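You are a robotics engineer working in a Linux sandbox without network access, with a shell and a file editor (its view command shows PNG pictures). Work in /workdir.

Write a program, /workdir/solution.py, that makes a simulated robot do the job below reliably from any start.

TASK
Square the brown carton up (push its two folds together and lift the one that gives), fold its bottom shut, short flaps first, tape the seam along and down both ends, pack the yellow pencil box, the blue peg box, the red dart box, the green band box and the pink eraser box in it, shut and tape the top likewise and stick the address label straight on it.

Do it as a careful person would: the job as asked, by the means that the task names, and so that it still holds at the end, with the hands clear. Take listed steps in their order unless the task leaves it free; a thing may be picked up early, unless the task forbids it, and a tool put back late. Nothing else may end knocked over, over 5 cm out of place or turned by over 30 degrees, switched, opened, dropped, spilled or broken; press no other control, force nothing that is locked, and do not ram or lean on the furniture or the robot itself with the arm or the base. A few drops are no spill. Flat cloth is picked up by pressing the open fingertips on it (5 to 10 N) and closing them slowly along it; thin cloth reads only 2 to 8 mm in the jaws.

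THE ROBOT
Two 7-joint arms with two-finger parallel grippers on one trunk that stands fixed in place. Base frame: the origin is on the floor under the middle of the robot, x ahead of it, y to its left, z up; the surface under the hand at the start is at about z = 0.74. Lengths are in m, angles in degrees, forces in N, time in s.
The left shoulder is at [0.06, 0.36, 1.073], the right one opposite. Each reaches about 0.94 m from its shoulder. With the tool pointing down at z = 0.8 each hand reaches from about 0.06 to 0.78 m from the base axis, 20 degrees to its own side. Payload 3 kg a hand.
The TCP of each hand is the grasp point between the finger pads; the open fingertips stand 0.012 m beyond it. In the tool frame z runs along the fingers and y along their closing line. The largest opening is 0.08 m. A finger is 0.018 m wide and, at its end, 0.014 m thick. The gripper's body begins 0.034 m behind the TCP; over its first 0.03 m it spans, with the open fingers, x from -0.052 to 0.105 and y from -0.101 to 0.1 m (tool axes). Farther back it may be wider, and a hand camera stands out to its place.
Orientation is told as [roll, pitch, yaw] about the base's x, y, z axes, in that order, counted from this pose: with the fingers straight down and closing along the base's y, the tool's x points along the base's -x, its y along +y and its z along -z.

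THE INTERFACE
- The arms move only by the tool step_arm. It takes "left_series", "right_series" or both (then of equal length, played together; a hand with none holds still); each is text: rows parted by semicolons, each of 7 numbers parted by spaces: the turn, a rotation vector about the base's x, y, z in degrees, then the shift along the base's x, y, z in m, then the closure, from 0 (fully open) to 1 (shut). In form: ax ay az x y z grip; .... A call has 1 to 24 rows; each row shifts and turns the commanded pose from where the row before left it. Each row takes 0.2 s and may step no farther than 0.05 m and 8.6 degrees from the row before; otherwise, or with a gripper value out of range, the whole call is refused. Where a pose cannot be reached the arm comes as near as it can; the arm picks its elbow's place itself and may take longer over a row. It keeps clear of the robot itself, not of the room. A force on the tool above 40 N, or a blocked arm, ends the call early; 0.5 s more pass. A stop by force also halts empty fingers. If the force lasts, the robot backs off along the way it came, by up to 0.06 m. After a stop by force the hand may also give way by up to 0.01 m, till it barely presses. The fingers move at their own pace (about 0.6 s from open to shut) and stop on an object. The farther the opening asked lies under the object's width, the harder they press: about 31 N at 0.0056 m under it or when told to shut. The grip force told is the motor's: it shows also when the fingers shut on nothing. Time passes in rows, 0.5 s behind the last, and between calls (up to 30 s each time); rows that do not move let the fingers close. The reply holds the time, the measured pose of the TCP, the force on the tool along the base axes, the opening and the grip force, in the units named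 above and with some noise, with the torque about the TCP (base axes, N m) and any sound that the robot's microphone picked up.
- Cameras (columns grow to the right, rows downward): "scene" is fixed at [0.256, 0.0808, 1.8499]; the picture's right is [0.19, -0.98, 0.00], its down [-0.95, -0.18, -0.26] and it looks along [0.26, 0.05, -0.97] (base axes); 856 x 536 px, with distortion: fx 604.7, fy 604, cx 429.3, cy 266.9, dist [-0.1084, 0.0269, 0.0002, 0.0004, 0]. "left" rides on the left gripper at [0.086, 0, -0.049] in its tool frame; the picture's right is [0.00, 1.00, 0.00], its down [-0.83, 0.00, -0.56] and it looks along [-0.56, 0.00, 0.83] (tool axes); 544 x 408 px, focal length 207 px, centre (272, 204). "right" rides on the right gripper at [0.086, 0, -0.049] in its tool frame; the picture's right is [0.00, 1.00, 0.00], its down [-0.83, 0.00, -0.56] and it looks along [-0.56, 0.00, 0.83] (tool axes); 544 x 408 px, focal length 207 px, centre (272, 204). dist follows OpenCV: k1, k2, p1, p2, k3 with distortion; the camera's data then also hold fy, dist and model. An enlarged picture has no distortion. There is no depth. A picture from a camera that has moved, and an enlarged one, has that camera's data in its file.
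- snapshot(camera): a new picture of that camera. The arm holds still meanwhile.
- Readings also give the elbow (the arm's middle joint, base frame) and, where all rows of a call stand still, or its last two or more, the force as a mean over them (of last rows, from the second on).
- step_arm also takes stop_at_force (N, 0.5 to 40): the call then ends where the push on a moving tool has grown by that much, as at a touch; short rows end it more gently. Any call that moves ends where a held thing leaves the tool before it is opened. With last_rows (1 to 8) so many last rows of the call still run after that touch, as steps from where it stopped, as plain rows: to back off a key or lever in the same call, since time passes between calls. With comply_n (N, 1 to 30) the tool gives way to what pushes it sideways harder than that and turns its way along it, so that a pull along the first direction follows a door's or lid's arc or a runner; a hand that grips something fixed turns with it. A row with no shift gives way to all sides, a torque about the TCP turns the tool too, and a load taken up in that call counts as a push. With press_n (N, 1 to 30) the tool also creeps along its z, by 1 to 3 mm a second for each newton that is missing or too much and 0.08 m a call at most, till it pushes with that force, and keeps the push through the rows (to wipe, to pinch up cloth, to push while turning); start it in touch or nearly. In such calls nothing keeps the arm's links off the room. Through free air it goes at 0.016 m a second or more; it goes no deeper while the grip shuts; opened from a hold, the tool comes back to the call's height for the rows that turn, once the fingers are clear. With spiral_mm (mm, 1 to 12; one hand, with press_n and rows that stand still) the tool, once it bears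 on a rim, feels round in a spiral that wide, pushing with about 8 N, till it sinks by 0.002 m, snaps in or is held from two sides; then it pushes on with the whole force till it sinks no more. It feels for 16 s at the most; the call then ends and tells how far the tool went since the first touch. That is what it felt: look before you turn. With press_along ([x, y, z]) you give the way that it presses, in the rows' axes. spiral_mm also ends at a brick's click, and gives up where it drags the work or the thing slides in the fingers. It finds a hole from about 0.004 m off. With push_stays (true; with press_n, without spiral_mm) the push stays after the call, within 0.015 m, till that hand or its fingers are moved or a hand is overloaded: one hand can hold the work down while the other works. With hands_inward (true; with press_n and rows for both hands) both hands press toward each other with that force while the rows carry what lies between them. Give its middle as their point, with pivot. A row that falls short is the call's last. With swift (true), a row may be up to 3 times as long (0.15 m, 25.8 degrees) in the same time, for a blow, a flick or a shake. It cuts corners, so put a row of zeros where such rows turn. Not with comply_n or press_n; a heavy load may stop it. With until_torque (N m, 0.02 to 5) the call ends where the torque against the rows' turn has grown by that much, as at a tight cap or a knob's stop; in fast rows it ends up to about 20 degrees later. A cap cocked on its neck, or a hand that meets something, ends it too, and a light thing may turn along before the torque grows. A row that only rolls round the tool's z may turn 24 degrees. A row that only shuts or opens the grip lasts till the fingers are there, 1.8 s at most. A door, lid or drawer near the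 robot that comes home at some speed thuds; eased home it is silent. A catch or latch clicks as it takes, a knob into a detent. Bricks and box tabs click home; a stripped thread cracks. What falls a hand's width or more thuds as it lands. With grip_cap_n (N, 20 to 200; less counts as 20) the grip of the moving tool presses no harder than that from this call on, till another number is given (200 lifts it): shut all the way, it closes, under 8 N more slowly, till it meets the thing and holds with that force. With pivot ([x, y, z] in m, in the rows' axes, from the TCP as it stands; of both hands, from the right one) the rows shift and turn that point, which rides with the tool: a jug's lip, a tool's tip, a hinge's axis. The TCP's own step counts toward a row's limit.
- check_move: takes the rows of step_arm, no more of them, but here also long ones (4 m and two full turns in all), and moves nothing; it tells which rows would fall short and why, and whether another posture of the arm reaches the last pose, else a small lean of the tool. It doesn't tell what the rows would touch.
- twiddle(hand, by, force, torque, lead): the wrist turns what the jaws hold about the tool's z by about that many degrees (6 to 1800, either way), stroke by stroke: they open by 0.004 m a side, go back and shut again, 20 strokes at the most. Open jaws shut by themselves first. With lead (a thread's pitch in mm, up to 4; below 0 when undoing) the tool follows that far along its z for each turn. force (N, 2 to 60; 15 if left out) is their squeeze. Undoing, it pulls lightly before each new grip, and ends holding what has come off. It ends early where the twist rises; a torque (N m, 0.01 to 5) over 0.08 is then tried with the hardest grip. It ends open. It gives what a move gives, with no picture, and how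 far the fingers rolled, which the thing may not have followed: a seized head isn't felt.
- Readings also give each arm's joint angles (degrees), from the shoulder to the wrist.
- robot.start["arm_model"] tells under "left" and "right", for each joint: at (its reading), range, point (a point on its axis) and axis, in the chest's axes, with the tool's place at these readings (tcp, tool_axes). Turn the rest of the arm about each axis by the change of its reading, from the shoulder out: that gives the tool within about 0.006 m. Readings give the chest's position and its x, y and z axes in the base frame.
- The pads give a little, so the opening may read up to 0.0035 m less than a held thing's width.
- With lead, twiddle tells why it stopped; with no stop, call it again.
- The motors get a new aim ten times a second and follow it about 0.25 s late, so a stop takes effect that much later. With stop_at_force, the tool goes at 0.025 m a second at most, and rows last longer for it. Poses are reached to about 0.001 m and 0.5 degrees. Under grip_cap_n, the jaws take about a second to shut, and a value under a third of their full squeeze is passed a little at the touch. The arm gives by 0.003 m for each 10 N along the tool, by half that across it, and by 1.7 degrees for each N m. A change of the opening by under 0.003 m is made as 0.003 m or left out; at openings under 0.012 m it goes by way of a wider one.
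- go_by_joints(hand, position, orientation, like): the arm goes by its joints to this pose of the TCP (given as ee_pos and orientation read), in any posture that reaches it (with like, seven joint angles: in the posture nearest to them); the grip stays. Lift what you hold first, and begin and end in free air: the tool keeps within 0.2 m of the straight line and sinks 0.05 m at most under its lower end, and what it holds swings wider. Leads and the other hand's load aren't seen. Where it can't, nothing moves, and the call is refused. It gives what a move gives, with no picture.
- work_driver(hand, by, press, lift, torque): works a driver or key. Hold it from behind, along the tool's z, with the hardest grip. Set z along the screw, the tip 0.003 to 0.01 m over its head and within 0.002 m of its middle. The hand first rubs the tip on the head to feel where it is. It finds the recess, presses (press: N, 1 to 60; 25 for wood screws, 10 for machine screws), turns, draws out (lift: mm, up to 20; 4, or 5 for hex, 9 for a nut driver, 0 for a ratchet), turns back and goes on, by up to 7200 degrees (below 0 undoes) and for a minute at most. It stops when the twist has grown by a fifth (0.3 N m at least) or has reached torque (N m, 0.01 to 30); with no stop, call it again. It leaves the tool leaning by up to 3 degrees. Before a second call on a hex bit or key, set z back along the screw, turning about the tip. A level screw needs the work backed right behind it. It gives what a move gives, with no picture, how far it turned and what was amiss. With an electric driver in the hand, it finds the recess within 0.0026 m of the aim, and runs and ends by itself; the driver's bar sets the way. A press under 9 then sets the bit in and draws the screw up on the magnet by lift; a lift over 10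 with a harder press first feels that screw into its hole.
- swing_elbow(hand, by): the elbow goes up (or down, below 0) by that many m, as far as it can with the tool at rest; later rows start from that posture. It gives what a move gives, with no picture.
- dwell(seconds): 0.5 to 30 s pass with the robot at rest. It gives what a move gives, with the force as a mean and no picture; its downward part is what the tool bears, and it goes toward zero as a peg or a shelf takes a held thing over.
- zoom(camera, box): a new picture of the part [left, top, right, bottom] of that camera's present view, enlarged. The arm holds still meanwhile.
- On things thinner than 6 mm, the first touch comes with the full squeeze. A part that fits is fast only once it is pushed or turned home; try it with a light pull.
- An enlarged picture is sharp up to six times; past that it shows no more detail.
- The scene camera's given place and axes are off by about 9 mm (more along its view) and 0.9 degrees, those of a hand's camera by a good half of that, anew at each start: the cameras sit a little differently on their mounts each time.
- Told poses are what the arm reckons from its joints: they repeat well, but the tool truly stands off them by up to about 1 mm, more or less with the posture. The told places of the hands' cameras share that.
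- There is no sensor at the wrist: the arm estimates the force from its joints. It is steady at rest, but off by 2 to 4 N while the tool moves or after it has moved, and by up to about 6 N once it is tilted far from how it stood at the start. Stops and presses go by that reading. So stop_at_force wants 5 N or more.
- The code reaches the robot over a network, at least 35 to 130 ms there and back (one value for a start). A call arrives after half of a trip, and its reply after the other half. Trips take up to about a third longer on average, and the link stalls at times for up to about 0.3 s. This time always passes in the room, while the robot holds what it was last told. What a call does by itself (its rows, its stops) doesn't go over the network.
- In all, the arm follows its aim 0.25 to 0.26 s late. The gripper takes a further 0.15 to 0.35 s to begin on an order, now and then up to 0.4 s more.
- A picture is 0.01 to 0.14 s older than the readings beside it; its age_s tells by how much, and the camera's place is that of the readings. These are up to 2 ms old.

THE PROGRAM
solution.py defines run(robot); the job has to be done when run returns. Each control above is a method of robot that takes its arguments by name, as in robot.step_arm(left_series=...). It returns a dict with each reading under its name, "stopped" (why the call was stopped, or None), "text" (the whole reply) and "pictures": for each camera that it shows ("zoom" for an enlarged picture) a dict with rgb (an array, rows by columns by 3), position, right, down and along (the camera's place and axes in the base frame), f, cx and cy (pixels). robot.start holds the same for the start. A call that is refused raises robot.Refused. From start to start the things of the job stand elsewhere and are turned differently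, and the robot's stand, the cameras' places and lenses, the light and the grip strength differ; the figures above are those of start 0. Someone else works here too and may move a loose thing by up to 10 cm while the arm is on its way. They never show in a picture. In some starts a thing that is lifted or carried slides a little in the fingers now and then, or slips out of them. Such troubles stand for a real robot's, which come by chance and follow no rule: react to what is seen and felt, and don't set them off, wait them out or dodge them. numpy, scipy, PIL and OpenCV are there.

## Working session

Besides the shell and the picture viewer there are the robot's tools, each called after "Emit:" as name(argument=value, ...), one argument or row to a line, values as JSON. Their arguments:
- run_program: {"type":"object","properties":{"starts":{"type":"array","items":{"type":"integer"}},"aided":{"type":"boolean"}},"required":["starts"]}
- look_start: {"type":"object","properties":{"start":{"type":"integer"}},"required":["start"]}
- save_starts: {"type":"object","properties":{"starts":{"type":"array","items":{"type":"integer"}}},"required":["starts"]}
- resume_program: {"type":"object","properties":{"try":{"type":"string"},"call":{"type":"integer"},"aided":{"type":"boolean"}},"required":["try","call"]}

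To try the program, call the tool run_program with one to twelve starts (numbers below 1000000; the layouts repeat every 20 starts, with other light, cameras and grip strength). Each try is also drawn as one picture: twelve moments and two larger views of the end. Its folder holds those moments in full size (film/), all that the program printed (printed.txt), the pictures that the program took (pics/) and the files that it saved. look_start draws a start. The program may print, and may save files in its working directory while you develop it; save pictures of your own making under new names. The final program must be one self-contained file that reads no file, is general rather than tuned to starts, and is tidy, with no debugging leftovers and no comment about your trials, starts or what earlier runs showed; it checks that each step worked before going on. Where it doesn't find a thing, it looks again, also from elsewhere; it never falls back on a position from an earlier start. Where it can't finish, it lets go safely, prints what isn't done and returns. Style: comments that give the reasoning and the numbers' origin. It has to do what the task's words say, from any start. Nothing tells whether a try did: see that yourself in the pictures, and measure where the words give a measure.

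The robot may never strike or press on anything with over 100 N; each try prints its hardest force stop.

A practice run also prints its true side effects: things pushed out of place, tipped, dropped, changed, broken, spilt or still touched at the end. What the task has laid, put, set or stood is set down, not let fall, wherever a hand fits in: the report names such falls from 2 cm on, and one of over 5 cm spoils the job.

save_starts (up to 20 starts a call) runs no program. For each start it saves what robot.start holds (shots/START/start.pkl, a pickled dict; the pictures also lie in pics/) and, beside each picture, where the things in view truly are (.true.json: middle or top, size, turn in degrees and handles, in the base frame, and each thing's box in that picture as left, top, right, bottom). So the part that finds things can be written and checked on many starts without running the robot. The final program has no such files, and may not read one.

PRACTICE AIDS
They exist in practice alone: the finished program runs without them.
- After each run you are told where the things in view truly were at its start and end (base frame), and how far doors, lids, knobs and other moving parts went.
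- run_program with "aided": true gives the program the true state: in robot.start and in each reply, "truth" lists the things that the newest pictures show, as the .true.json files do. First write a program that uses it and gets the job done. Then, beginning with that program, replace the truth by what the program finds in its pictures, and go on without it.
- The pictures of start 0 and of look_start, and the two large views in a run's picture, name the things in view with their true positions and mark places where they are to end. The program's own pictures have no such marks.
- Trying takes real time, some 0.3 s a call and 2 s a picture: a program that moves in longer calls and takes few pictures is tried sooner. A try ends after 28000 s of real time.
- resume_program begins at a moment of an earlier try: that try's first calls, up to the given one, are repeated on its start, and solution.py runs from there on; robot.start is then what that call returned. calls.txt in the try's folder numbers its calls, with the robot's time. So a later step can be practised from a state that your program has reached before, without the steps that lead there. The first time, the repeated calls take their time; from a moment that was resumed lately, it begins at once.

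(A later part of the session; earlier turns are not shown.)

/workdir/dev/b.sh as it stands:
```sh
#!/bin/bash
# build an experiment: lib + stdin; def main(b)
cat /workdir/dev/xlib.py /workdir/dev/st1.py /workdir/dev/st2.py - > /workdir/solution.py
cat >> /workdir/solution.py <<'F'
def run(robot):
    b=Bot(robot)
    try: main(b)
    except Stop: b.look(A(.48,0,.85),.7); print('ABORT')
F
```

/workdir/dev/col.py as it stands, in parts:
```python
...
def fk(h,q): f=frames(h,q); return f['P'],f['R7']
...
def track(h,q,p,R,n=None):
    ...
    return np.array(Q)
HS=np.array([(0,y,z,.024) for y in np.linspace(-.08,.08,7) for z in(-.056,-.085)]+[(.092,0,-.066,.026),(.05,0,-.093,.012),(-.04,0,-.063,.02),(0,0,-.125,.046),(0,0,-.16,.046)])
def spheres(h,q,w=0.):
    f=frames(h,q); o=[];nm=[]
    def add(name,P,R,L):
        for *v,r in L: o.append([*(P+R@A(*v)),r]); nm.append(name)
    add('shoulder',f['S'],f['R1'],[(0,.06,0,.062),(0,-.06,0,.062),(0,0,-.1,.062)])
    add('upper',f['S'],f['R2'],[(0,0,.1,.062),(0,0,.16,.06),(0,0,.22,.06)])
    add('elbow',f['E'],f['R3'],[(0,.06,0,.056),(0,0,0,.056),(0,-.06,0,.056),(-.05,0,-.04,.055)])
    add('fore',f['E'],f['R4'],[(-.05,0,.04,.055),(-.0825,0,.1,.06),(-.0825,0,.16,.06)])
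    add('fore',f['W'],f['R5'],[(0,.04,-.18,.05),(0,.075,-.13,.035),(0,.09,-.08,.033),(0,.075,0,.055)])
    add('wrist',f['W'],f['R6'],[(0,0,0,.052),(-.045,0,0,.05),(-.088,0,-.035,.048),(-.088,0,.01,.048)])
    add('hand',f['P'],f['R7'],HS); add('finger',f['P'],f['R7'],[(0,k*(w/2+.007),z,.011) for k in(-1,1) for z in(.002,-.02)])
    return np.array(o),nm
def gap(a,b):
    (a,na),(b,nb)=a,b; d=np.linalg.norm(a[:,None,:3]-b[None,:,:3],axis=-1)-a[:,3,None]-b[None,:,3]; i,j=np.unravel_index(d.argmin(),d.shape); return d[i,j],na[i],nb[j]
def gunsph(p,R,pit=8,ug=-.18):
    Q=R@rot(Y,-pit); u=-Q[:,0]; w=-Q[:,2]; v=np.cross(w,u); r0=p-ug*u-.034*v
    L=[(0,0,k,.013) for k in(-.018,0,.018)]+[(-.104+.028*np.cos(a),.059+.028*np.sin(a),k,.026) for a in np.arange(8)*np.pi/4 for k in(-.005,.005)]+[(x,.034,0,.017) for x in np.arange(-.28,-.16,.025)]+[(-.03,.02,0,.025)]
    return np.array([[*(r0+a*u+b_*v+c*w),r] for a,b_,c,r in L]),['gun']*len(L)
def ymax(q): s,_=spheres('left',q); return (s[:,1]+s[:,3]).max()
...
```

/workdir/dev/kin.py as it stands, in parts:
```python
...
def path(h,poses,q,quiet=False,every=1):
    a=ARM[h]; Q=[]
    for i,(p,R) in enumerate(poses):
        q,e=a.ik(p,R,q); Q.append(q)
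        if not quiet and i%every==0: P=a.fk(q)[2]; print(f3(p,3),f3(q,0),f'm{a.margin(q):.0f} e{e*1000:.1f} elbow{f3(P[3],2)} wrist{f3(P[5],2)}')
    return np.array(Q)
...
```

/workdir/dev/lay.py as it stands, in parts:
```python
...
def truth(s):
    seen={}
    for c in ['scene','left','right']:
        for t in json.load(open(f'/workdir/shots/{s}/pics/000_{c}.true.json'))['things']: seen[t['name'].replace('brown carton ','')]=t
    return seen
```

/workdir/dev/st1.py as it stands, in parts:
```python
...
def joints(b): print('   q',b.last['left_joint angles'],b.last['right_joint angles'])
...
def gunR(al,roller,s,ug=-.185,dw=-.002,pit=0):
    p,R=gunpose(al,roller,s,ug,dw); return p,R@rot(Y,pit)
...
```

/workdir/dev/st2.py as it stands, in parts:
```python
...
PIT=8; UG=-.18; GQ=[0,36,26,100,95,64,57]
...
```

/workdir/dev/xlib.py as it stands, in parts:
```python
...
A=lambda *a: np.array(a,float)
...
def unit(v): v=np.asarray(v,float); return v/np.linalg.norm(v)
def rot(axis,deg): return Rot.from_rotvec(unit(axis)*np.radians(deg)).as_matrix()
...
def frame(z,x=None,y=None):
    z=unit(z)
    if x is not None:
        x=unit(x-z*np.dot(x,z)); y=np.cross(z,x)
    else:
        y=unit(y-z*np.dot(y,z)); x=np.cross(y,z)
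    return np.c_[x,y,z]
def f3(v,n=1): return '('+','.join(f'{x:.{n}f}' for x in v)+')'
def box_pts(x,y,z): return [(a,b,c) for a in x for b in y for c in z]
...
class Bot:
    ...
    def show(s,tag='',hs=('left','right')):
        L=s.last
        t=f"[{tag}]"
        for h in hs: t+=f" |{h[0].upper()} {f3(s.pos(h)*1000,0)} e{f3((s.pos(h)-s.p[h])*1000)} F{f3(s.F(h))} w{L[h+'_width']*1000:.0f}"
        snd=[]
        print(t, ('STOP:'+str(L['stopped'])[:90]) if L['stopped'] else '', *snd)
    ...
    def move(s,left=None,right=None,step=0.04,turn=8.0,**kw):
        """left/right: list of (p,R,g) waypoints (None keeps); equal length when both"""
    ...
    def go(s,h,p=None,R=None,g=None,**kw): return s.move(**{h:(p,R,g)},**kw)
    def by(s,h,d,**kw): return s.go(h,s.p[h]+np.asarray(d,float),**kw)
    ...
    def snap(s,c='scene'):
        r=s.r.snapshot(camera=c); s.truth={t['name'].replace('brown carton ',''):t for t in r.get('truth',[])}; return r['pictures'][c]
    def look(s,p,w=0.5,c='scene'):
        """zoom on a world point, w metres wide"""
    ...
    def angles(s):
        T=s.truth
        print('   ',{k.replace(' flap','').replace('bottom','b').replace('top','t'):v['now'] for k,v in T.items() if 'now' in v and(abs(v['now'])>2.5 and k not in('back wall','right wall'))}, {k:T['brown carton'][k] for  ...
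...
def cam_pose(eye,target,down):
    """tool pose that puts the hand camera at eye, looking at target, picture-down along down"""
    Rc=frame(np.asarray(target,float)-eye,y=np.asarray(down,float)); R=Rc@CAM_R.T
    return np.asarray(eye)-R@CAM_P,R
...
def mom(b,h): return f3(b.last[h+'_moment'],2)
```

View /workdir/pics/m.png

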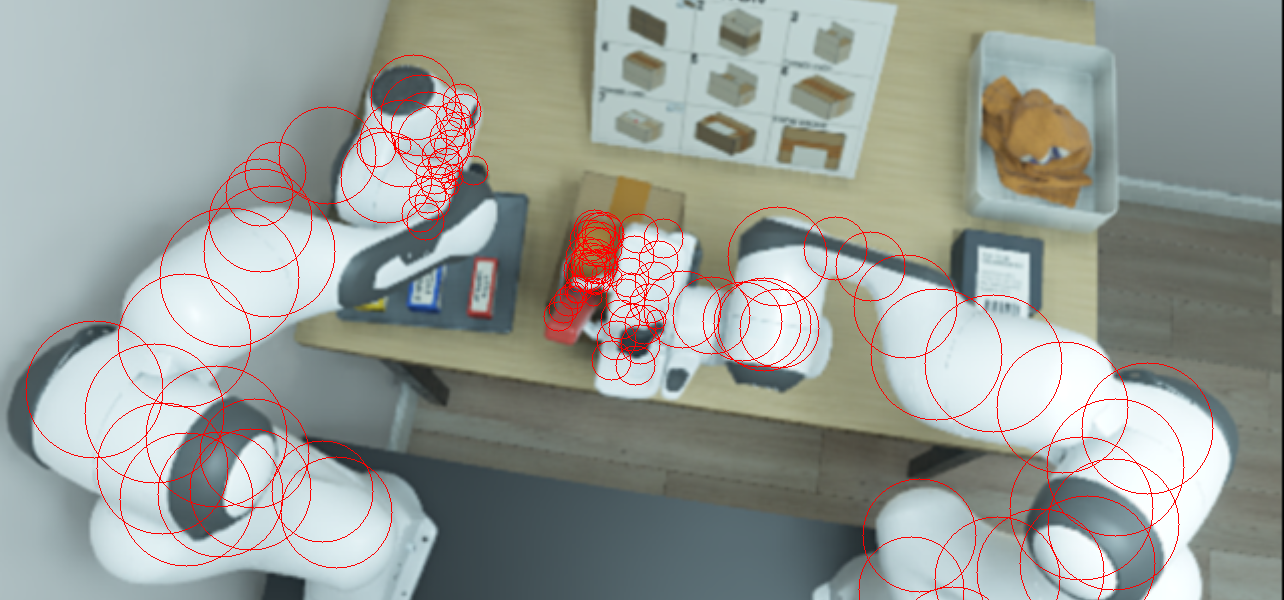

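```bash
cd /workdir; python3 - <<'E'
s=open('dev/col.py').read()
s=s.replace("for *v,r in L: o.append([*(P+R@A(*v)),r])","for *v,r in L: o.append([*(P+R@(A(*v)*A(1,1 if h=='right' else -1,1))),r])")
s=s.replace("[(0,.06,0,.056),(0,0,0,.056),(0,-.06,0,.056)","[(0,.068,0,.056),(0,0,0,.056),(0,-.068,0,.056)").replace("(0,0,-.16,.046)]","(0,0,-.16,.046),(0,-.065,-.13,.025)]")
open('dev/col.py','w').write(s)
E
python3 - <<'E'
import sys; sys.path.insert(0,'/workdir/dev')
from col import *
exec(open('/workdir/dev/st1.py').read())
c=A(.4664,.0706,.9045); s=unit(A(-.9962,.0872,0)); n=np.cross(Z,s); G=lambda al,ds,dz:gunR(al,c+s*ds+Z*dz,s,-.18,-.001,8)
q=A(-41.7,24.0,77.0,130.7,113.7,55.5,26.2); RS=[]
for w in[(55,.06,.012),(44,.085,.012),(37,.1035,.01),(35,.113,-.05),(60,.12,-.05)]:
    q=track('right',q,*G(*w))[-1]; RS.append((spheres('right',q,.02),gunsph(*fk('right',q))))
ql=A(23.0,-11.8,-13.9,147.8,-3.9,43.7,-82.7); out=[]
for yaw in(0,-45,-90,-135,-180):
  for tl in(0,15,30):
    for ts in(-20,-10,0,10):
      for ss,nn in((-.07,0),(-.07,-.04),(-.04,-.045)):
        R=rot(s,tl)@rot(n,ts)@rot(Z,yaw)@frame(-Z,x=s)
        if R[:,2]@n<-1e-6: R=rot(s,-tl)@rot(n,ts)@rot(Z,yaw)@frame(-Z,x=s)
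        p=c+s*ss+n*nn+Z*.012; q=track('left',ql,p,R)[-1]; L=spheres('left',q)
        g=[min(gap(L,a)[0] for a,_ in RS),min(gap(L,a)[0] for _,a in RS)]
        out.append((min(g[0],g[1]+.02),yaw,tl,ts,ss,nn,f3(g,3),f'{ymax(q):.3f}',f3(q,0),f3(R[:,2],2)))
for o in sorted(out,reverse=True)[:14]: print(o[1:])
print([o[1:] for o in out if o[1:6]==(-180,0,0,-.07,0)]); print(ymax(ql))
for o in sorted([o for o in out if o[2]==0],reverse=True)[:6]: print(o[1:])
E
```

```text
(-180, 30, -20, -0.07, -0.04, '(0.112,0.085)', '0.474', '(30,20,-12,117,41,66,-197)', '(-0.38,-0.44,-0.81)')
(-135, 30, -20, -0.07, -0.04, '(0.112,0.078)', '0.475', '(29,20,-10,117,40,66,-151)', '(-0.38,-0.44,-0.81)')
(-180, 30, -20, -0.07, 0, '(0.088,0.068)', '0.473', '(32,21,-10,115,42,64,-194)', '(-0.38,-0.44,-0.81)')
(-135, 30, -20, -0.07, 0, '(0.088,0.070)', '0.474', '(30,21,-8,115,41,64,-148)', '(-0.38,-0.44,-0.81)')
(-180, 30, -10, -0.07, -0.04, '(0.085,0.069)', '0.472', '(33,15,-13,125,45,53,-199)', '(-0.22,-0.48,-0.85)')
(-135, 30, -10, -0.07, -0.04, '(0.085,0.068)', '0.473', '(31,15,-11,125,45,53,-154)', '(-0.22,-0.48,-0.85)')
(-180, 30, -20, -0.04, -0.045, '(0.094,0.057)', '0.472', '(34,16,-15,124,41,64,-198)', '(-0.38,-0.44,-0.81)')
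(-135, 30, -20, -0.04, -0.045, '(0.094,0.055)', '0.473', '(31,15,-12,124,41,64,-153)', '(-0.38,-0.44,-0.81)')
(-90, 30, -20, -0.07, -0.04, '(0.112,0.054)', '0.475', '(27,20,-9,117,40,65,-106)', '(-0.38,-0.44,-0.81)')
(-180, 15, -20, -0.07, -0.04, '(0.071,0.068)', '0.474', '(30,19,-9,116,25,64,-181)', '(-0.36,-0.21,-0.91)')
(-135, 15, -20, -0.07, -0.04, '(0.071,0.068)', '0.474', '(30,19,-8,116,25,64,-135)', '(-0.36,-0.21,-0.91)')
(0, 30, -20, -0.07, -0.04, '(0.112,0.049)', '0.476', '(27,19,-8,117,39,65,-16)', '(-0.38,-0.44,-0.81)')
(-180, 30, -10, -0.04, -0.045, '(0.070,0.047)', '0.470', '(37,11,-16,131,46,51,-200)', '(-0.22,-0.48,-0.85)')
(-135, 30, -10, -0.04, -0.045, '(0.070,0.046)', '0.472', '(34,11,-13,131,46,51,-155)', '(-0.22,-0.48,-0.85)')
[(-180, 0, 0, -0.07, 0, '(-0.044,-0.011)', '0.471', '(35,14,-3,125,1,41,-154)', '(0.00,0.00,-1.00)')]
0.4958718208021556
(-45, 0, -20, -0.07, -0.04, '(0.040,0.041)', '0.474', '(31,21,-5,112,10,66,-30)', '(-0.34,0.03,-0.94)')
(-90, 0, -20, -0.07, -0.04, '(0.040,0.025)', '0.473', '(31,21,-6,112,10,66,-75)', '(-0.34,0.03,-0.94)')
(-180, 0, -20, -0.07, -0.04, '(0.040,0.051)', '0.473', '(31,21,-6,112,10,66,-165)', '(-0.34,0.03,-0.94)')
(-135, 0, -20, -0.07, -0.04, '(0.040,0.051)', '0.473', '(31,21,-6,112,10,66,-120)', '(-0.34,0.03,-0.94)')
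(0, 0, -20, -0.07, -0.04, '(0.040,0.012)', '0.473', '(31,21,-5,112,10,66,15)', '(-0.34,0.03,-0.94)')
(-135, 0, -20, -0.07, 0, '(0.030,0.053)', '0.472', '(33,23,-4,109,10,67,-116)', '(-0.34,0.03,-0.94)')
```

```bash
cd /workdir; cat >> dev/st1.py <<'E'
def tipc(R,w=0.,d=-Z):
    """offset from the TCP to the fingertip corner that lies farthest along d"""
    C=np.array(box_pts((-.009,.009),(-w/2-.014,w/2+.014),(.012,)))@R.T; return C[(C@d).argmax()]
E
dev/b.sh <<'E'
def main(b):
    c=A(.4664,.0706,.9045); s=unit(A(-.9962,.0872,0)); h='right'; n=np.cross(Z,s)
    G=lambda al,ds,dz:gunR(al,c+s*ds+Z*dz,s,UG,-.001,PIT)
    b.p[h],b.R[h]=G(55,.06,.012)
    def to(*a,**k):
        b.move(right=[G(*a)],step=k.get('step',.008),turn=k.get('turn',5)); b.show(a); print('      M',mom(b,h))
    R=rot(n,-20)@rot(s,-25)@rot(Z,-135)@frame(-Z,x=s)
    if R[:,2]@n<0: R=rot(n,-20)@rot(s,25)@rot(Z,-135)@frame(-Z,x=s)
    print(R[:,2]); p=c-s*.07-n*.025-tipc(R)
    b.go('left',p-n*.15+Z*.06,R); joints(b); b.go('left',p+Z*.03); b.go('left',p-Z*.005,step=.01); b.show('hold'); joints(b); b.snap('left')
    to(44,.085,.012); to(37,.1035,.011); joints(b); to(35,.111,.007); to(35,.113,-.003); to(35,.113,-.025); to(35,.113,-.05); joints(b); b.snap('left'); b.look(c+s*.1,.3); b.angles()
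    for a in(42,48,54,60): to(a,.113,-.05,turn=3)
    b.look(c+s*.1,.3); b.angles()
E
```

```text
(no output)
```

Emit:
resume_program(
  try="042_start8",
  call=106,
  aided=true,
)

```text
start 8: the program ran to its end; ended at 170 s after 18 calls; force stops 0; side effects: kit carton front bottom is still touched; kit gun is still touched; picture: runs/043_start8/film.png
truly, at the start (base frame, m): brown carton middle [0.478, 0.02, 0.742], turned -90.0 degrees; yellow pencil box middle [0.41, 0.441, 0.754], turned 4.0 degrees; brown carton inside top [0.438, 0.02, 0.813], turned -90.0 degrees; blue peg box middle [0.413, 0.356, 0.76], turned 4.0 degrees; red dart box middle [0.422, 0.272, 0.755], turned 4.0 degrees; green band box middle [0.521, 0.415, 0.761], turned 4.0 degrees; pink eraser box middle [0.528, 0.315, 0.757], turned 4.0 degrees; address label middle [0.522, -0.485, 0.815], turned -90.0 degrees; brown carton back top flap middle [0.559, -0.12, 0.751], turned to 0.0 degrees (shut 90.0, open 0.0); brown carton front top flap middle [0.559, 0.02, 0.742], turned to 0.0 degrees (shut 90.0, open 0.0); brown carton left top flap middle [0.555, 0.05, 0.748], turned to 0.0 degrees (shut 90.0, open 0.0); brown carton back wall middle [0.478, -0.12, 0.751], turned to 178.0 degrees (shut 90.0, open 0.0); brown carton left wall middle [0.478, 0.05, 0.748], turned to 2.0 degrees (shut 90.0, open 0.0); carton leaflet middle [0.788, -0.055, 0.873], turned -90.0 degrees; brown carton back bottom flap middle [0.397, -0.12, 0.751], turned to 0.0 degrees (shut 90.0, open 0.0); brown carton front bottom flap middle [0.397, 0.02, 0.742], turned to 0.0 degrees (shut 90.0, open 0.0)
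truly, at the end (base frame, m): brown carton middle [0.473, 0.141, 0.856], turned 175.0 degrees; yellow pencil box middle [0.41, 0.441, 0.754], turned 4.0 degrees; brown carton inside top [0.468, 0.069, 0.896], turned 175.0 degrees; blue peg box middle [0.413, 0.356, 0.76], turned 4.0 degrees; red dart box middle [0.422, 0.272, 0.755], turned 4.0 degrees; pink eraser box middle [0.528, 0.315, 0.757], turned 4.0 degrees; address label middle [0.522, -0.485, 0.815], turned -90.0 degrees; brown carton left bottom flap middle [0.533, 0.064, 0.898], turned to 90.0 degrees (shut 90.0, open 0.0); brown carton left wall middle [0.569, 0.061, 0.856], turned to 89.6 degrees (shut 90.0, open 0.0); red tape gun middle [0.325, 0.083, 1.001], turned -5.0 degrees; brown carton front bottom flap middle [0.471, 0.105, 0.902], turned to 90.3 degrees (shut 90.0, open 0.0); brown carton back bottom flap middle [0.464, 0.033, 0.902], turned to 90.2 degrees (shut 90.0, open 0.0); brown carton back wall middle [0.461, -0.002, 0.856], turned to 90.4 degrees (shut 90.0, open 0.0); brown carton left top flap middle [0.569, 0.061, 0.779], turned to 0.0 degrees (shut 90.0, open 0.0); brown carton right bottom flap middle [0.401, 0.074, 0.898], turned to 90.0 degrees (shut 90.0, open 0.0); brown carton front top flap middle [0.473, 0.14, 0.775], turned to 1.1 degrees (shut 90.0, open 0.0)
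truly, parts that move: brown carton back top flap turns from 90 (shut) to 0 (open) degrees: 0 at the start, 0 to 0.9 on the way, 0.9 at the end; brown carton front top flap turns from 90 (shut) to 0 (open) degrees: 0 at the start, 0 to 1.1 on the way, 1.1 at the end; brown carton left top flap turns from 90 (shut) to 0 (open) degrees: 0 at the start, 0 to 0 on the way, 0 at the end; brown carton back wall turns from 90 (shut) to 0 (open) degrees: 178 at the start, 90.4 to 178 on the way, 90.4 at the end; brown carton left wall turns from 90 (shut) to 0 (open) degrees: 2 at the start, 2 to 89.6 on the way, 89.6 at the end; brown carton back bottom flap turns from 90 (shut) to 0 (open) degrees: 0 at the start, 0 to 90.3 on the way, 90.2 at the end; brown carton front bottom flap turns from 90 (shut) to 0 (open) degrees: 0 at the start, 0 to 90.3 on the way, 90.3 at the end; brown carton right bottom flap turns from 90 (shut) to 0 (open) degrees: 90 at the start, 89.9 to 90 on the way, 90 at the end
[-0.3456 -0.394  -0.8517]
   q [24.2, 11.8, -18.9, 117.4, 30.2, 74.0, -145.2] [-67.4, 23.1, 113.4, 150.4, 126.8, 55.1, -20.0]
[hold] |L (547,78,919) e(-0.2,-0.6,3.8) F(-0.6,0.6,9.0) w0 |R (331,84,1086) e(-0.3,0.3,2.6) F(1.5,1.7,-2.0) w22 
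   q [30.6, 20.3, -9.1, 115.3, 37.5, 62.2, -137.0] [-67.4, 23.1, 113.3, 150.4, 126.7, 55.0, -19.9]
   ~ heard: rip
[(44, 0.085, 0.012)] |L (547,78,919) e(-0.2,-0.8,3.7) F(-0.8,-0.2,8.7) w0 |R (276,89,1068) e(-0.6,0.8,2.2) F(2.7,0.7,-0.9) w22 
      M (0.66,-0.38,0.48)
   ~ heard: rip
[(37, 0.1035, 0.011)] |L (547,78,919) e(-0.2,-0.7,3.7) F(-1.4,1.1,8.8) w0 |R (239,92,1053) e(-1.7,0.6,1.9) F(-0.6,3.3,-0.4) w22 
      M (0.61,-0.43,0.29)
   q [30.6, 20.3, -9.1, 115.3, 37.5, 62.2, -137.0] [-67.6, 22.1, 122.7, 158.7, 138.8, 57.4, -46.5]
[(35, 0.111, 0.007)] |L (547,78,919) e(-0.1,-0.7,3.8) F(-0.6,0.0,8.4) w0 |R (227,92,1044) e(-1.3,-0.0,1.0) F(1.2,2.1,-3.7) w22 
      M (0.72,0.22,0.53)
   ~ heard: rip
[(35, 0.113, -0.003)] |L (547,78,919) e(0.6,-0.8,3.8) F(0.9,-1.1,8.3) w0 |R (225,93,1034) e(-1.1,-0.0,1.0) F(-0.8,3.4,-6.2) w22 
      M (0.76,0.44,0.46)
[(35, 0.113, -0.025)] |L (548,78,919) e(0.7,-0.7,3.8) F(1.7,-1.4,7.3) w0 |R (225,92,1012) e(-1.1,-0.5,1.6) F(-1.9,3.2,-5.2) w22 
      M (0.69,0.64,0.34)
[(35, 0.113, -0.05)] |L (547,78,919) e(0.6,-0.7,3.8) F(1.3,-1.3,7.4) w0 |R (226,92,988) e(-1.0,-0.4,2.4) F(-0.4,4.8,-5.4) w22 
      M (0.65,0.57,0.52)
   q [30.6, 20.3, -9.1, 115.3, 37.5, 62.1, -137.0] [-58.3, 2.0, 115.2, 161.3, 144.9, 77.9, -43.5]
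    {'left b': 90.0, 'left wall': 89.6, 'front b': 90.3, 'back b': 90.2, 'right b': 90.0} {'centre': [0.473, 0.141, 0.856], 'yaw': 175.0, 'tilt': 90}
[(42, 0.113, -0.05)] |L (547,78,919) e(0.5,-0.8,3.8) F(1.2,-1.1,7.0) w0 |R (242,91,1002) e(-1.0,-0.2,2.3) F(-0.8,1.2,-5.4) w22 
      M (0.69,0.68,0.25)
   ~ heard: snap
[(48, 0.113, -0.05)] |L (548,78,919) e(0.9,-0.6,3.8) F(2.5,-1.4,7.1) w0 |R (258,89,1014) e(-1.0,-0.5,2.6) F(-0.3,2.9,-6.5) w22 
      M (0.53,0.60,0.18)
[(54, 0.113, -0.05)] |L (548,78,919) e(0.9,-0.5,3.8) F(3.6,-1.3,6.9) w0 |R (274,88,1022) e(-1.6,-0.1,2.1) F(-2.2,3.0,-5.0) w22 
      M (0.57,0.77,0.22)
[(60, 0.113, -0.05)] |L (548,79,919) e(1.0,-0.3,3.8) F(5.2,-1.7,6.0) w0 |R (291,87,1031) e(-2.6,0.2,3.8) F(-4.1,2.0,-0.7) w22 
      M (0.61,0.79,0.38)
    {'left b': 90.0, 'left wall': 89.6, 'front b': 90.3, 'back b': 90.2, 'right b': 90.0} {'centre': [0.473, 0.141, 0.856], 'yaw': 175.0, 'tilt': 90}
```

```bash
cd /workdir; tail -1 runs/043_start8/calls.txt
dev/b.sh <<'E'
def main(b):
    c=A(.4664,.0706,.9045); s=unit(A(-.9962,.0872,0)); h='right'; n=np.cross(Z,s)
    b.by(h,s*.03,step=.01); b.by(h,Z*.12+n*.05); b.by(h,n*.2); b.by('left',Z*.05); joints(b)
    b.look(c+s*.08,.3); b.angles()
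    b.go('left',*cam_pose(c+s*.22+Z*.1-n*.05,c+s*.1-Z*.03,Z)); joints(b); b.look(c+s*.1-Z*.03,.3,'left')
    print(b.truth.keys())
E
```

```text
124 170.3 s zoom
```

Emit:
resume_program(
  try="043_start8",
  call=124,
  aided=true,
)

```text
start 8: the program ran to its end; ended at 180 s after 8 calls; force stops 0; side effects: kit gun is still touched; picture: runs/044_start8/film.png
truly, at the start (base frame, m): brown carton middle [0.478, 0.02, 0.742], turned -90.0 degrees; yellow pencil box middle [0.41, 0.441, 0.754], turned 4.0 degrees; brown carton inside top [0.438, 0.02, 0.813], turned -90.0 degrees; blue peg box middle [0.413, 0.356, 0.76], turned 4.0 degrees; red dart box middle [0.422, 0.272, 0.755], turned 4.0 degrees; green band box middle [0.521, 0.415, 0.761], turned 4.0 degrees; pink eraser box middle [0.528, 0.315, 0.757], turned 4.0 degrees; address label middle [0.522, -0.485, 0.815], turned -90.0 degrees; brown carton back top flap middle [0.559, -0.12, 0.751], turned to 0.0 degrees (shut 90.0, open 0.0); brown carton front top flap middle [0.559, 0.02, 0.742], turned to 0.0 degrees (shut 90.0, open 0.0); brown carton left top flap middle [0.555, 0.05, 0.748], turned to 0.0 degrees (shut 90.0, open 0.0); brown carton back wall middle [0.478, -0.12, 0.751], turned to 178.0 degrees (shut 90.0, open 0.0); brown carton left wall middle [0.478, 0.05, 0.748], turned to 2.0 degrees (shut 90.0, open 0.0); carton leaflet middle [0.788, -0.055, 0.873], turned -90.0 degrees; brown carton back bottom flap middle [0.397, -0.12, 0.751], turned to 0.0 degrees (shut 90.0, open 0.0); brown carton front bottom flap middle [0.397, 0.02, 0.742], turned to 0.0 degrees (shut 90.0, open 0.0)
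truly, at the end (base frame, m): brown carton middle [0.472, 0.141, 0.856], turned 176.0 degrees; yellow pencil box middle [0.41, 0.441, 0.754], turned 4.0 degrees; brown carton inside top [0.466, 0.069, 0.896], turned 176.0 degrees; blue peg box middle [0.413, 0.356, 0.76], turned 4.0 degrees; red dart box middle [0.422, 0.272, 0.755], turned 4.0 degrees; green band box middle [0.521, 0.415, 0.761], turned 4.0 degrees; pink eraser box middle [0.528, 0.315, 0.757], turned 4.0 degrees; address label middle [0.522, -0.485, 0.815], turned -90.0 degrees; red tape gun middle [0.283, -0.095, 1.12], turned -5.0 degrees; brown carton right bottom flap middle [0.4, 0.074, 0.898], turned to 90.0 degrees (shut 90.0, open 0.0); brown carton right wall middle [0.365, 0.077, 0.856], turned to 89.6 degrees (shut 90.0, open 0.0); brown carton front bottom flap middle [0.469, 0.105, 0.902], turned to 90.3 degrees (shut 90.0, open 0.0); brown carton back bottom flap middle [0.463, 0.033, 0.902], turned to 90.2 degrees (shut 90.0, open 0.0); brown carton right top flap middle [0.365, 0.077, 0.779], turned to 0.4 degrees (shut 90.0, open 0.0); brown carton back wall middle [0.46, -0.003, 0.856], turned to 90.4 degrees (shut 90.0, open 0.0); brown carton left bottom flap middle [0.532, 0.064, 0.898], turned to 90.0 degrees (shut 90.0, open 0.0)
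truly, parts that move: brown carton back top flap turns from 90 (shut) to 0 (open) degrees: 0 at the start, 0 to 0 on the way, 0 at the end; brown carton front top flap turns from 90 (shut) to 0 (open) degrees: 0 at the start, 0 to 1.2 on the way, 1.2 at the end; brown carton left top flap turns from 90 (shut) to 0 (open) degrees: 0 at the start, 0 to 0 on the way, 0 at the end; brown carton back wall turns from 90 (shut) to 0 (open) degrees: 178 at the start, 90.4 to 178 on the way, 90.4 at the end; brown carton left wall turns from 90 (shut) to 0 (open) degrees: 2 at the start, 2 to 89.6 on the way, 89.6 at the end; brown carton back bottom flap turns from 90 (shut) to 0 (open) degrees: 0 at the start, 0 to 90.3 on the way, 90.2 at the end; brown carton front bottom flap turns from 90 (shut) to 0 (open) degrees: 0 at the start, 0 to 90.3 on the way, 90.3 at the end; brown carton right bottom flap turns from 90 (shut) to 0 (open) degrees: 90 at the start, 89.9 to 90 on the way, 90 at the end
   q [30.3, 15.9, -9.2, 114.4, 35.0, 66.4, -133.4] [-85.5, 96.4, 129.0, 174.1, 110.3, -3.5, -11.8]
    {'left b': 90.0, 'front b': 90.3, 'left wall': 89.6, 'back b': 90.2, 'right b': 90.0} {'centre': [0.472, 0.141, 0.856], 'yaw': 176.0, 'tilt': 90}
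   q [24.9, -26.1, 23.0, 163.8, 12.6, 30.6, 8.7] [-85.4, 96.4, 129.0, 174.0, 110.3, -3.5, -11.8]
dict_keys(['brown carton', 'yellow pencil box', 'inside', 'blue peg box', 'red dart box', 'green band box', 'pink eraser box', 'address label', 'red tape gun', 'right bottom flap', 'right wall', 'front bottom flap', 'back bottom flap', 'right top flap', 'back wall', 'left bottom flap'])
```

```bash
cd /workdir; python3 dev/mont.py last 2 760 -3:
```

```text
/workdir/runs/044_start8 3 (1520, 1140)
```

View /workdir/pics/m.png

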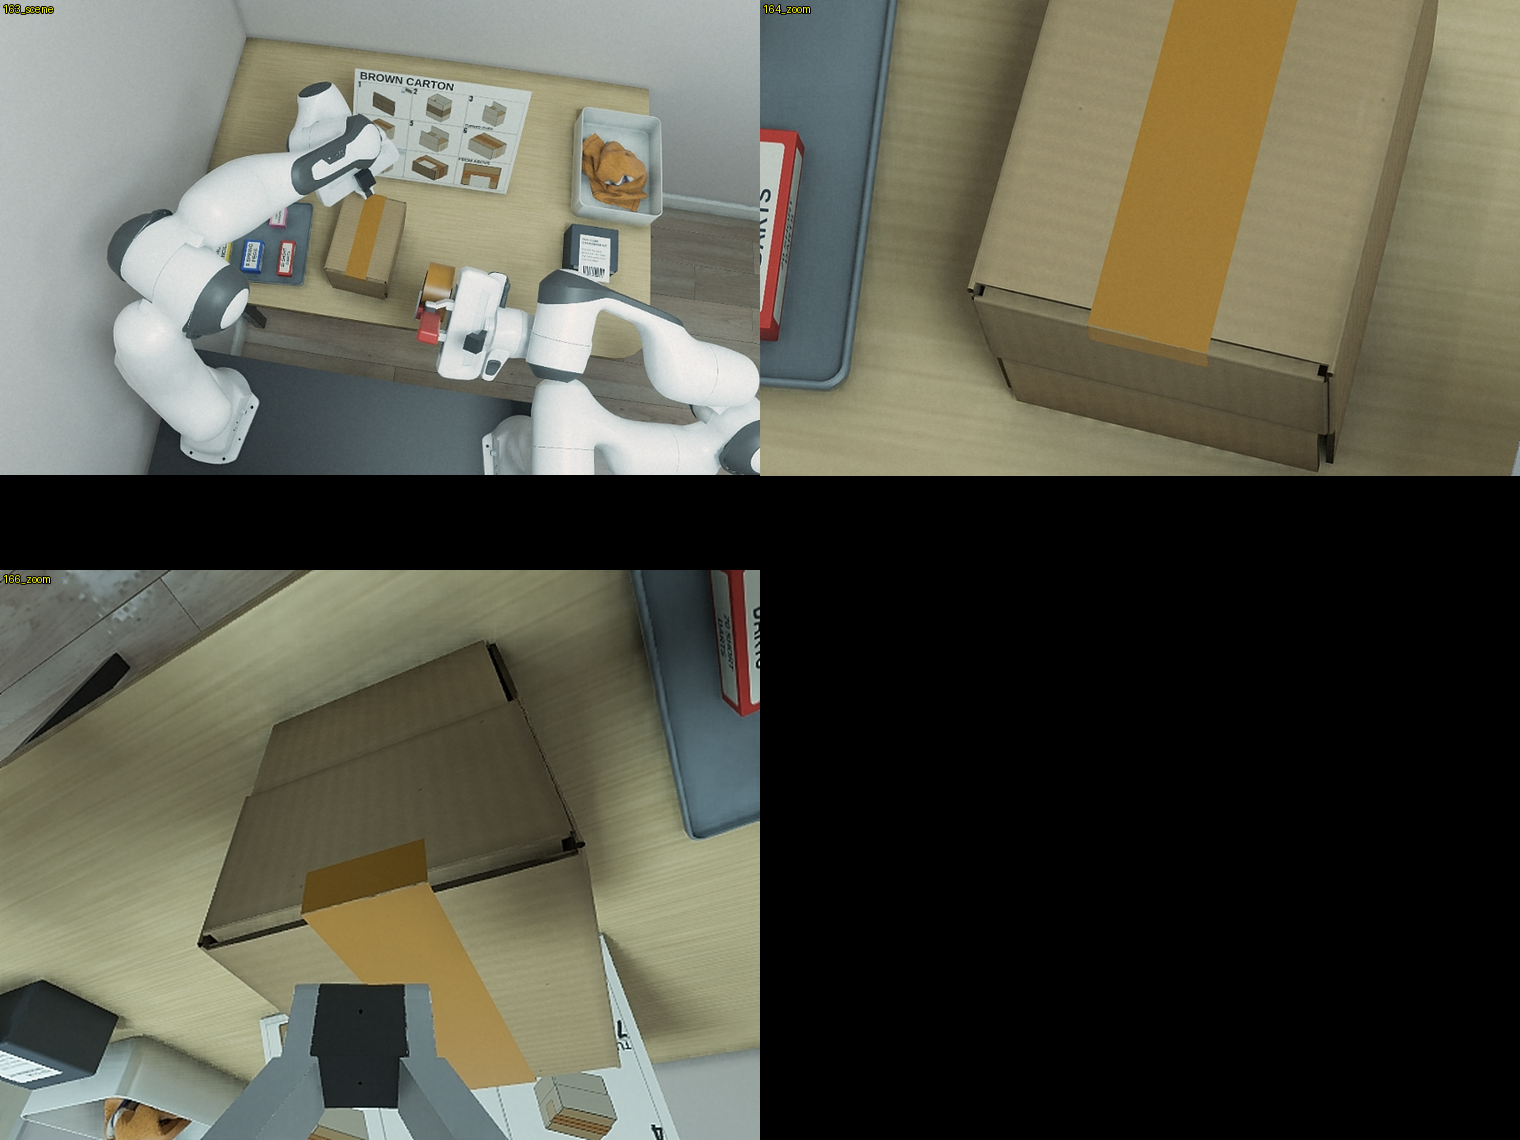

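```bash
cd /workdir; sed -n 107,114p runs/043_start8/calls.txt; dev/b.sh <<'E'
def main(b):
    c=A(.4664,.0706,.9045); s=unit(A(-.9962,.0872,0)); h='right'; n=np.cross(Z,s)
    G=lambda al,ds,dz:gunR(al,c+s*ds+Z*dz,s,UG,-.001,PIT)
    b.p[h],b.R[h]=G(37,.1035,.011)
    def to(*a,**k):
        b.move(right=[G(*a)],step=k.get('step',.008),turn=k.get('turn',5)); b.show(a); print('      M',mom(b,h))
    to(35,.109,.007); to(35,.110,-.003); to(35,.110,-.025); to(35,.110,-.05); to(35,.110,-.076); joints(b)
    for a in(42,46,50): to(a,.111,-.076,turn=3)
    to(50,.135,-.076); to(60,.135,.05,step=.03); to(90,.05,.1,step=.03,turn=8); joints(b); b.by(h,n*.15); b.by('left',Z*.05); joints(b)
    b.look(c+s*.08,.3); b.angles()
    b.go('left',*cam_pose(c-s*.2+Z*.08-n*.05,c-s*.1-Z*.03,Z)); joints(b); b.look(c-s*.1-Z*.03,.3,'left')
    b.by('left',Z*.06); b.go('left',c-n*.15+Z*.1,frame(-Z,x=-n))
    b.go('left',*cam_pose(c+s*.22+Z*.1-n*.05,c+s*.1-Z*.03,Z)); joints(b); b.look(c+s*.1-Z*.03,.3,'left')
E
```

```text
107 154.3 s step_arm
108 155.7 s step_arm
109 157.0 s step_arm
110 157.0 s snapshot
111 159.2 s step_arm
112 160.8 s step_arm
113 161.8 s step_arm
114 162.7 s step_arm
```

Emit:
resume_program(
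  try="043_start8",
  call=113,
  aided=true,
)

```text
start 8: the program ran to its end; ended at 186 s after 21 calls; force stops 0; side effects: kit gun is still touched; picture: runs/045_start8/film.png
truly, at the start (base frame, m): brown carton middle [0.478, 0.02, 0.742], turned -90.0 degrees; yellow pencil box middle [0.41, 0.441, 0.754], turned 4.0 degrees; brown carton inside top [0.438, 0.02, 0.813], turned -90.0 degrees; blue peg box middle [0.413, 0.356, 0.76], turned 4.0 degrees; red dart box middle [0.422, 0.272, 0.755], turned 4.0 degrees; green band box middle [0.521, 0.415, 0.761], turned 4.0 degrees; pink eraser box middle [0.528, 0.315, 0.757], turned 4.0 degrees; address label middle [0.522, -0.485, 0.815], turned -90.0 degrees; brown carton back top flap middle [0.559, -0.12, 0.751], turned to 0.0 degrees (shut 90.0, open 0.0); brown carton front top flap middle [0.559, 0.02, 0.742], turned to 0.0 degrees (shut 90.0, open 0.0); brown carton left top flap middle [0.555, 0.05, 0.748], turned to 0.0 degrees (shut 90.0, open 0.0); brown carton back wall middle [0.478, -0.12, 0.751], turned to 178.0 degrees (shut 90.0, open 0.0); brown carton left wall middle [0.478, 0.05, 0.748], turned to 2.0 degrees (shut 90.0, open 0.0); carton leaflet middle [0.788, -0.055, 0.873], turned -90.0 degrees; brown carton back bottom flap middle [0.397, -0.12, 0.751], turned to 0.0 degrees (shut 90.0, open 0.0); brown carton front bottom flap middle [0.397, 0.02, 0.742], turned to 0.0 degrees (shut 90.0, open 0.0)
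truly, at the end (base frame, m): brown carton middle [0.472, 0.14, 0.856], turned 176.0 degrees; yellow pencil box middle [0.41, 0.441, 0.754], turned 4.0 degrees; brown carton inside top [0.467, 0.069, 0.896], turned 176.0 degrees; blue peg box middle [0.413, 0.356, 0.76], turned 4.0 degrees; red dart box middle [0.422, 0.272, 0.755], turned 4.0 degrees; green band box middle [0.521, 0.415, 0.761], turned 4.0 degrees; pink eraser box middle [0.528, 0.315, 0.757], turned 4.0 degrees; address label middle [0.522, -0.485, 0.815], turned -90.0 degrees; red tape gun middle [0.443, -0.078, 1.134], turned -20.0 degrees; brown carton right bottom flap middle [0.4, 0.073, 0.898], turned to 90.0 degrees (shut 90.0, open 0.0); brown carton right wall middle [0.365, 0.076, 0.856], turned to 89.6 degrees (shut 90.0, open 0.0); brown carton front bottom flap middle [0.469, 0.105, 0.902], turned to 90.3 degrees (shut 90.0, open 0.0); brown carton back bottom flap middle [0.463, 0.033, 0.902], turned to 90.1 degrees (shut 90.0, open 0.0); brown carton right top flap middle [0.365, 0.076, 0.779], turned to 0.4 degrees (shut 90.0, open 0.0); brown carton back wall middle [0.461, -0.003, 0.856], turned to 90.4 degrees (shut 90.0, open 0.0); brown carton left bottom flap middle [0.532, 0.064, 0.898], turned to 90.0 degrees (shut 90.0, open 0.0)
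truly, parts that move: brown carton back top flap turns from 90 (shut) to 0 (open) degrees: 0 at the start, 0 to 0 on the way, 0 at the end; brown carton front top flap turns from 90 (shut) to 0 (open) degrees: 0 at the start, 0 to 1.2 on the way, 0.3 at the end; brown carton left top flap turns from 90 (shut) to 0 (open) degrees: 0 at the start, 0 to 0 on the way, 0 at the end; brown carton back wall turns from 90 (shut) to 0 (open) degrees: 178 at the start, 90.4 to 178 on the way, 90.4 at the end; brown carton left wall turns from 90 (shut) to 0 (open) degrees: 2 at the start, 2 to 89.6 on the way, 89.6 at the end; brown carton back bottom flap turns from 90 (shut) to 0 (open) degrees: 0 at the start, 0 to 90.3 on the way, 90.1 at the end; brown carton front bottom flap turns from 90 (shut) to 0 (open) degrees: 0 at the start, 0 to 90.3 on the way, 90.3 at the end; brown carton right bottom flap turns from 90 (shut) to 0 (open) degrees: 90 at the start, 89.9 to 90 on the way, 90 at the end
[(35, 0.109, 0.007)] |L (547,78,919) e(0.1,0.0,0.0) F(-0.7,0.1,8.8) w0 |R (218,93,1036) e(-12.7,0.5,-6.9) F(2.1,2.9,-5.1) w22 
      M (0.70,0.21,0.46)
[(35, 0.11, -0.003)] |L (547,78,919) e(0.4,0.0,0.0) F(-0.1,-0.4,8.2) w0 |R (216,93,1026) e(-13.2,0.8,-6.8) F(0.8,2.9,-5.3) w22 
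      M (0.71,0.40,0.49)
[(35, 0.11, -0.025)] |L (547,78,919) e(0.3,0.0,0.0) F(0.5,-0.1,7.8) w0 |R (216,94,1004) e(-13.2,1.6,-6.7) F(2.1,4.4,-4.3) w22 
      M (0.60,0.33,0.59)
[(35, 0.11, -0.05)] |L (547,78,919) e(0.4,0.0,0.0) F(0.0,0.4,8.7) w0 |R (216,94,979) e(-13.1,1.2,-6.5) F(2.6,1.7,-5.9) w22 
      M (0.67,0.28,0.55)
[(35, 0.11, -0.076)] |L (547,79,919) e(0.3,0.1,0.0) F(0.1,-0.3,7.4) w0 |R (216,94,953) e(-13.0,1.8,-6.6) F(1.9,3.7,-5.9) w22 
      M (0.58,0.16,0.50)
   q [30.6, 20.3, -9.1, 115.3, 37.5, 62.2, -137.0] [-60.7, -11.4, 121.8, 161.6, 151.5, 88.4, -42.3]
[(42, 0.111, -0.076)] |L (547,78,919) e(0.2,0.0,0.0) F(-0.1,-0.5,8.1) w0 |R (233,92,968) e(-12.7,1.3,-6.6) F(1.9,2.4,-6.6) w22 
      M (0.75,0.21,0.35)
[(46, 0.111, -0.076)] |L (547,78,919) e(0.2,0.0,-0.1) F(-0.5,0.3,8.6) w0 |R (243,91,975) e(-12.8,1.3,-6.5) F(1.7,1.9,-5.9) w22 
      M (0.61,0.17,0.26)
[(50, 0.111, -0.076)] |L (548,79,919) e(1.7,0.2,0.2) F(3.9,-0.3,6.0) w0 |R (250,91,982) e(-16.1,1.9,-6.0) F(-4.5,1.6,-1.8) w22 
      M (0.58,0.28,0.39)
[(50, 0.135, -0.076)] |L (548,78,919) e(1.6,-0.1,0.2) F(2.9,1.1,7.1) w0 |R (230,92,981) e(-12.7,1.3,-6.9) F(1.2,4.3,-5.9) w22 
      M (0.83,0.12,0.36)
[(60, 0.135, 0.05)] |L (547,78,919) e(0.8,-0.1,0.0) F(0.4,0.8,8.1) w0 |R (259,90,1121) e(-12.9,1.4,-6.4) F(0.9,3.9,-5.6) w22 
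      M (0.70,0.16,0.23)
   ~ heard: snap
[(90, 0.05, 0.1)] |L (548,80,919) e(1.8,1.3,0.0) F(-0.6,-0.1,8.7) w0 |R (433,76,1178) e(-17.7,2.8,-6.3) F(-13.2,0.3,-4.6) w22 
      M (0.47,0.72,0.66)
   q [30.4, 20.3, -9.2, 115.2, 37.6, 62.2, -137.0] [-63.5, 34.2, 109.4, 135.8, 115.5, 38.6, 24.3]
   q [30.3, 15.8, -9.2, 114.4, 35.1, 66.3, -133.4] [-92.5, 53.6, 120.6, 152.3, 91.1, 35.2, 37.4]
    {'left b': 90.0, 'front b': 90.3, 'left wall': 89.6, 'back b': 90.1, 'right b': 90.0} {'centre': [0.472, 0.14, 0.856], 'yaw': 176.0, 'tilt': 90}
   q [37.8, 20.6, -11.7, 108.4, 14.5, 59.7, -140.3] [-92.5, 53.7, 120.6, 152.3, 91.0, 35.2, 37.6]
   q [33.4, -24.9, 12.9, 164.0, 3.8, 30.0, 15.2] [-92.5, 53.7, 120.5, 152.4, 91.0, 35.2, 37.5]
```

```bash
cd /workdir; sed -i 's/to(60,.135,.05,step=.03); to(90,.05,.1,step=.03,turn=8); joints(b); b.by(h,n\*.15); b.by(.left.,Z\*.05); joints(b)/b.by("left",Z*.06-n*.12); to(60,.135,.05,step=.03); to(90,.05,.1,step=.03,turn=8); b.by(h,n*.15); joints(b)/' solution.py; grep -c 'Z\*.06-n\*.12' solution.py
```

```text
1
```

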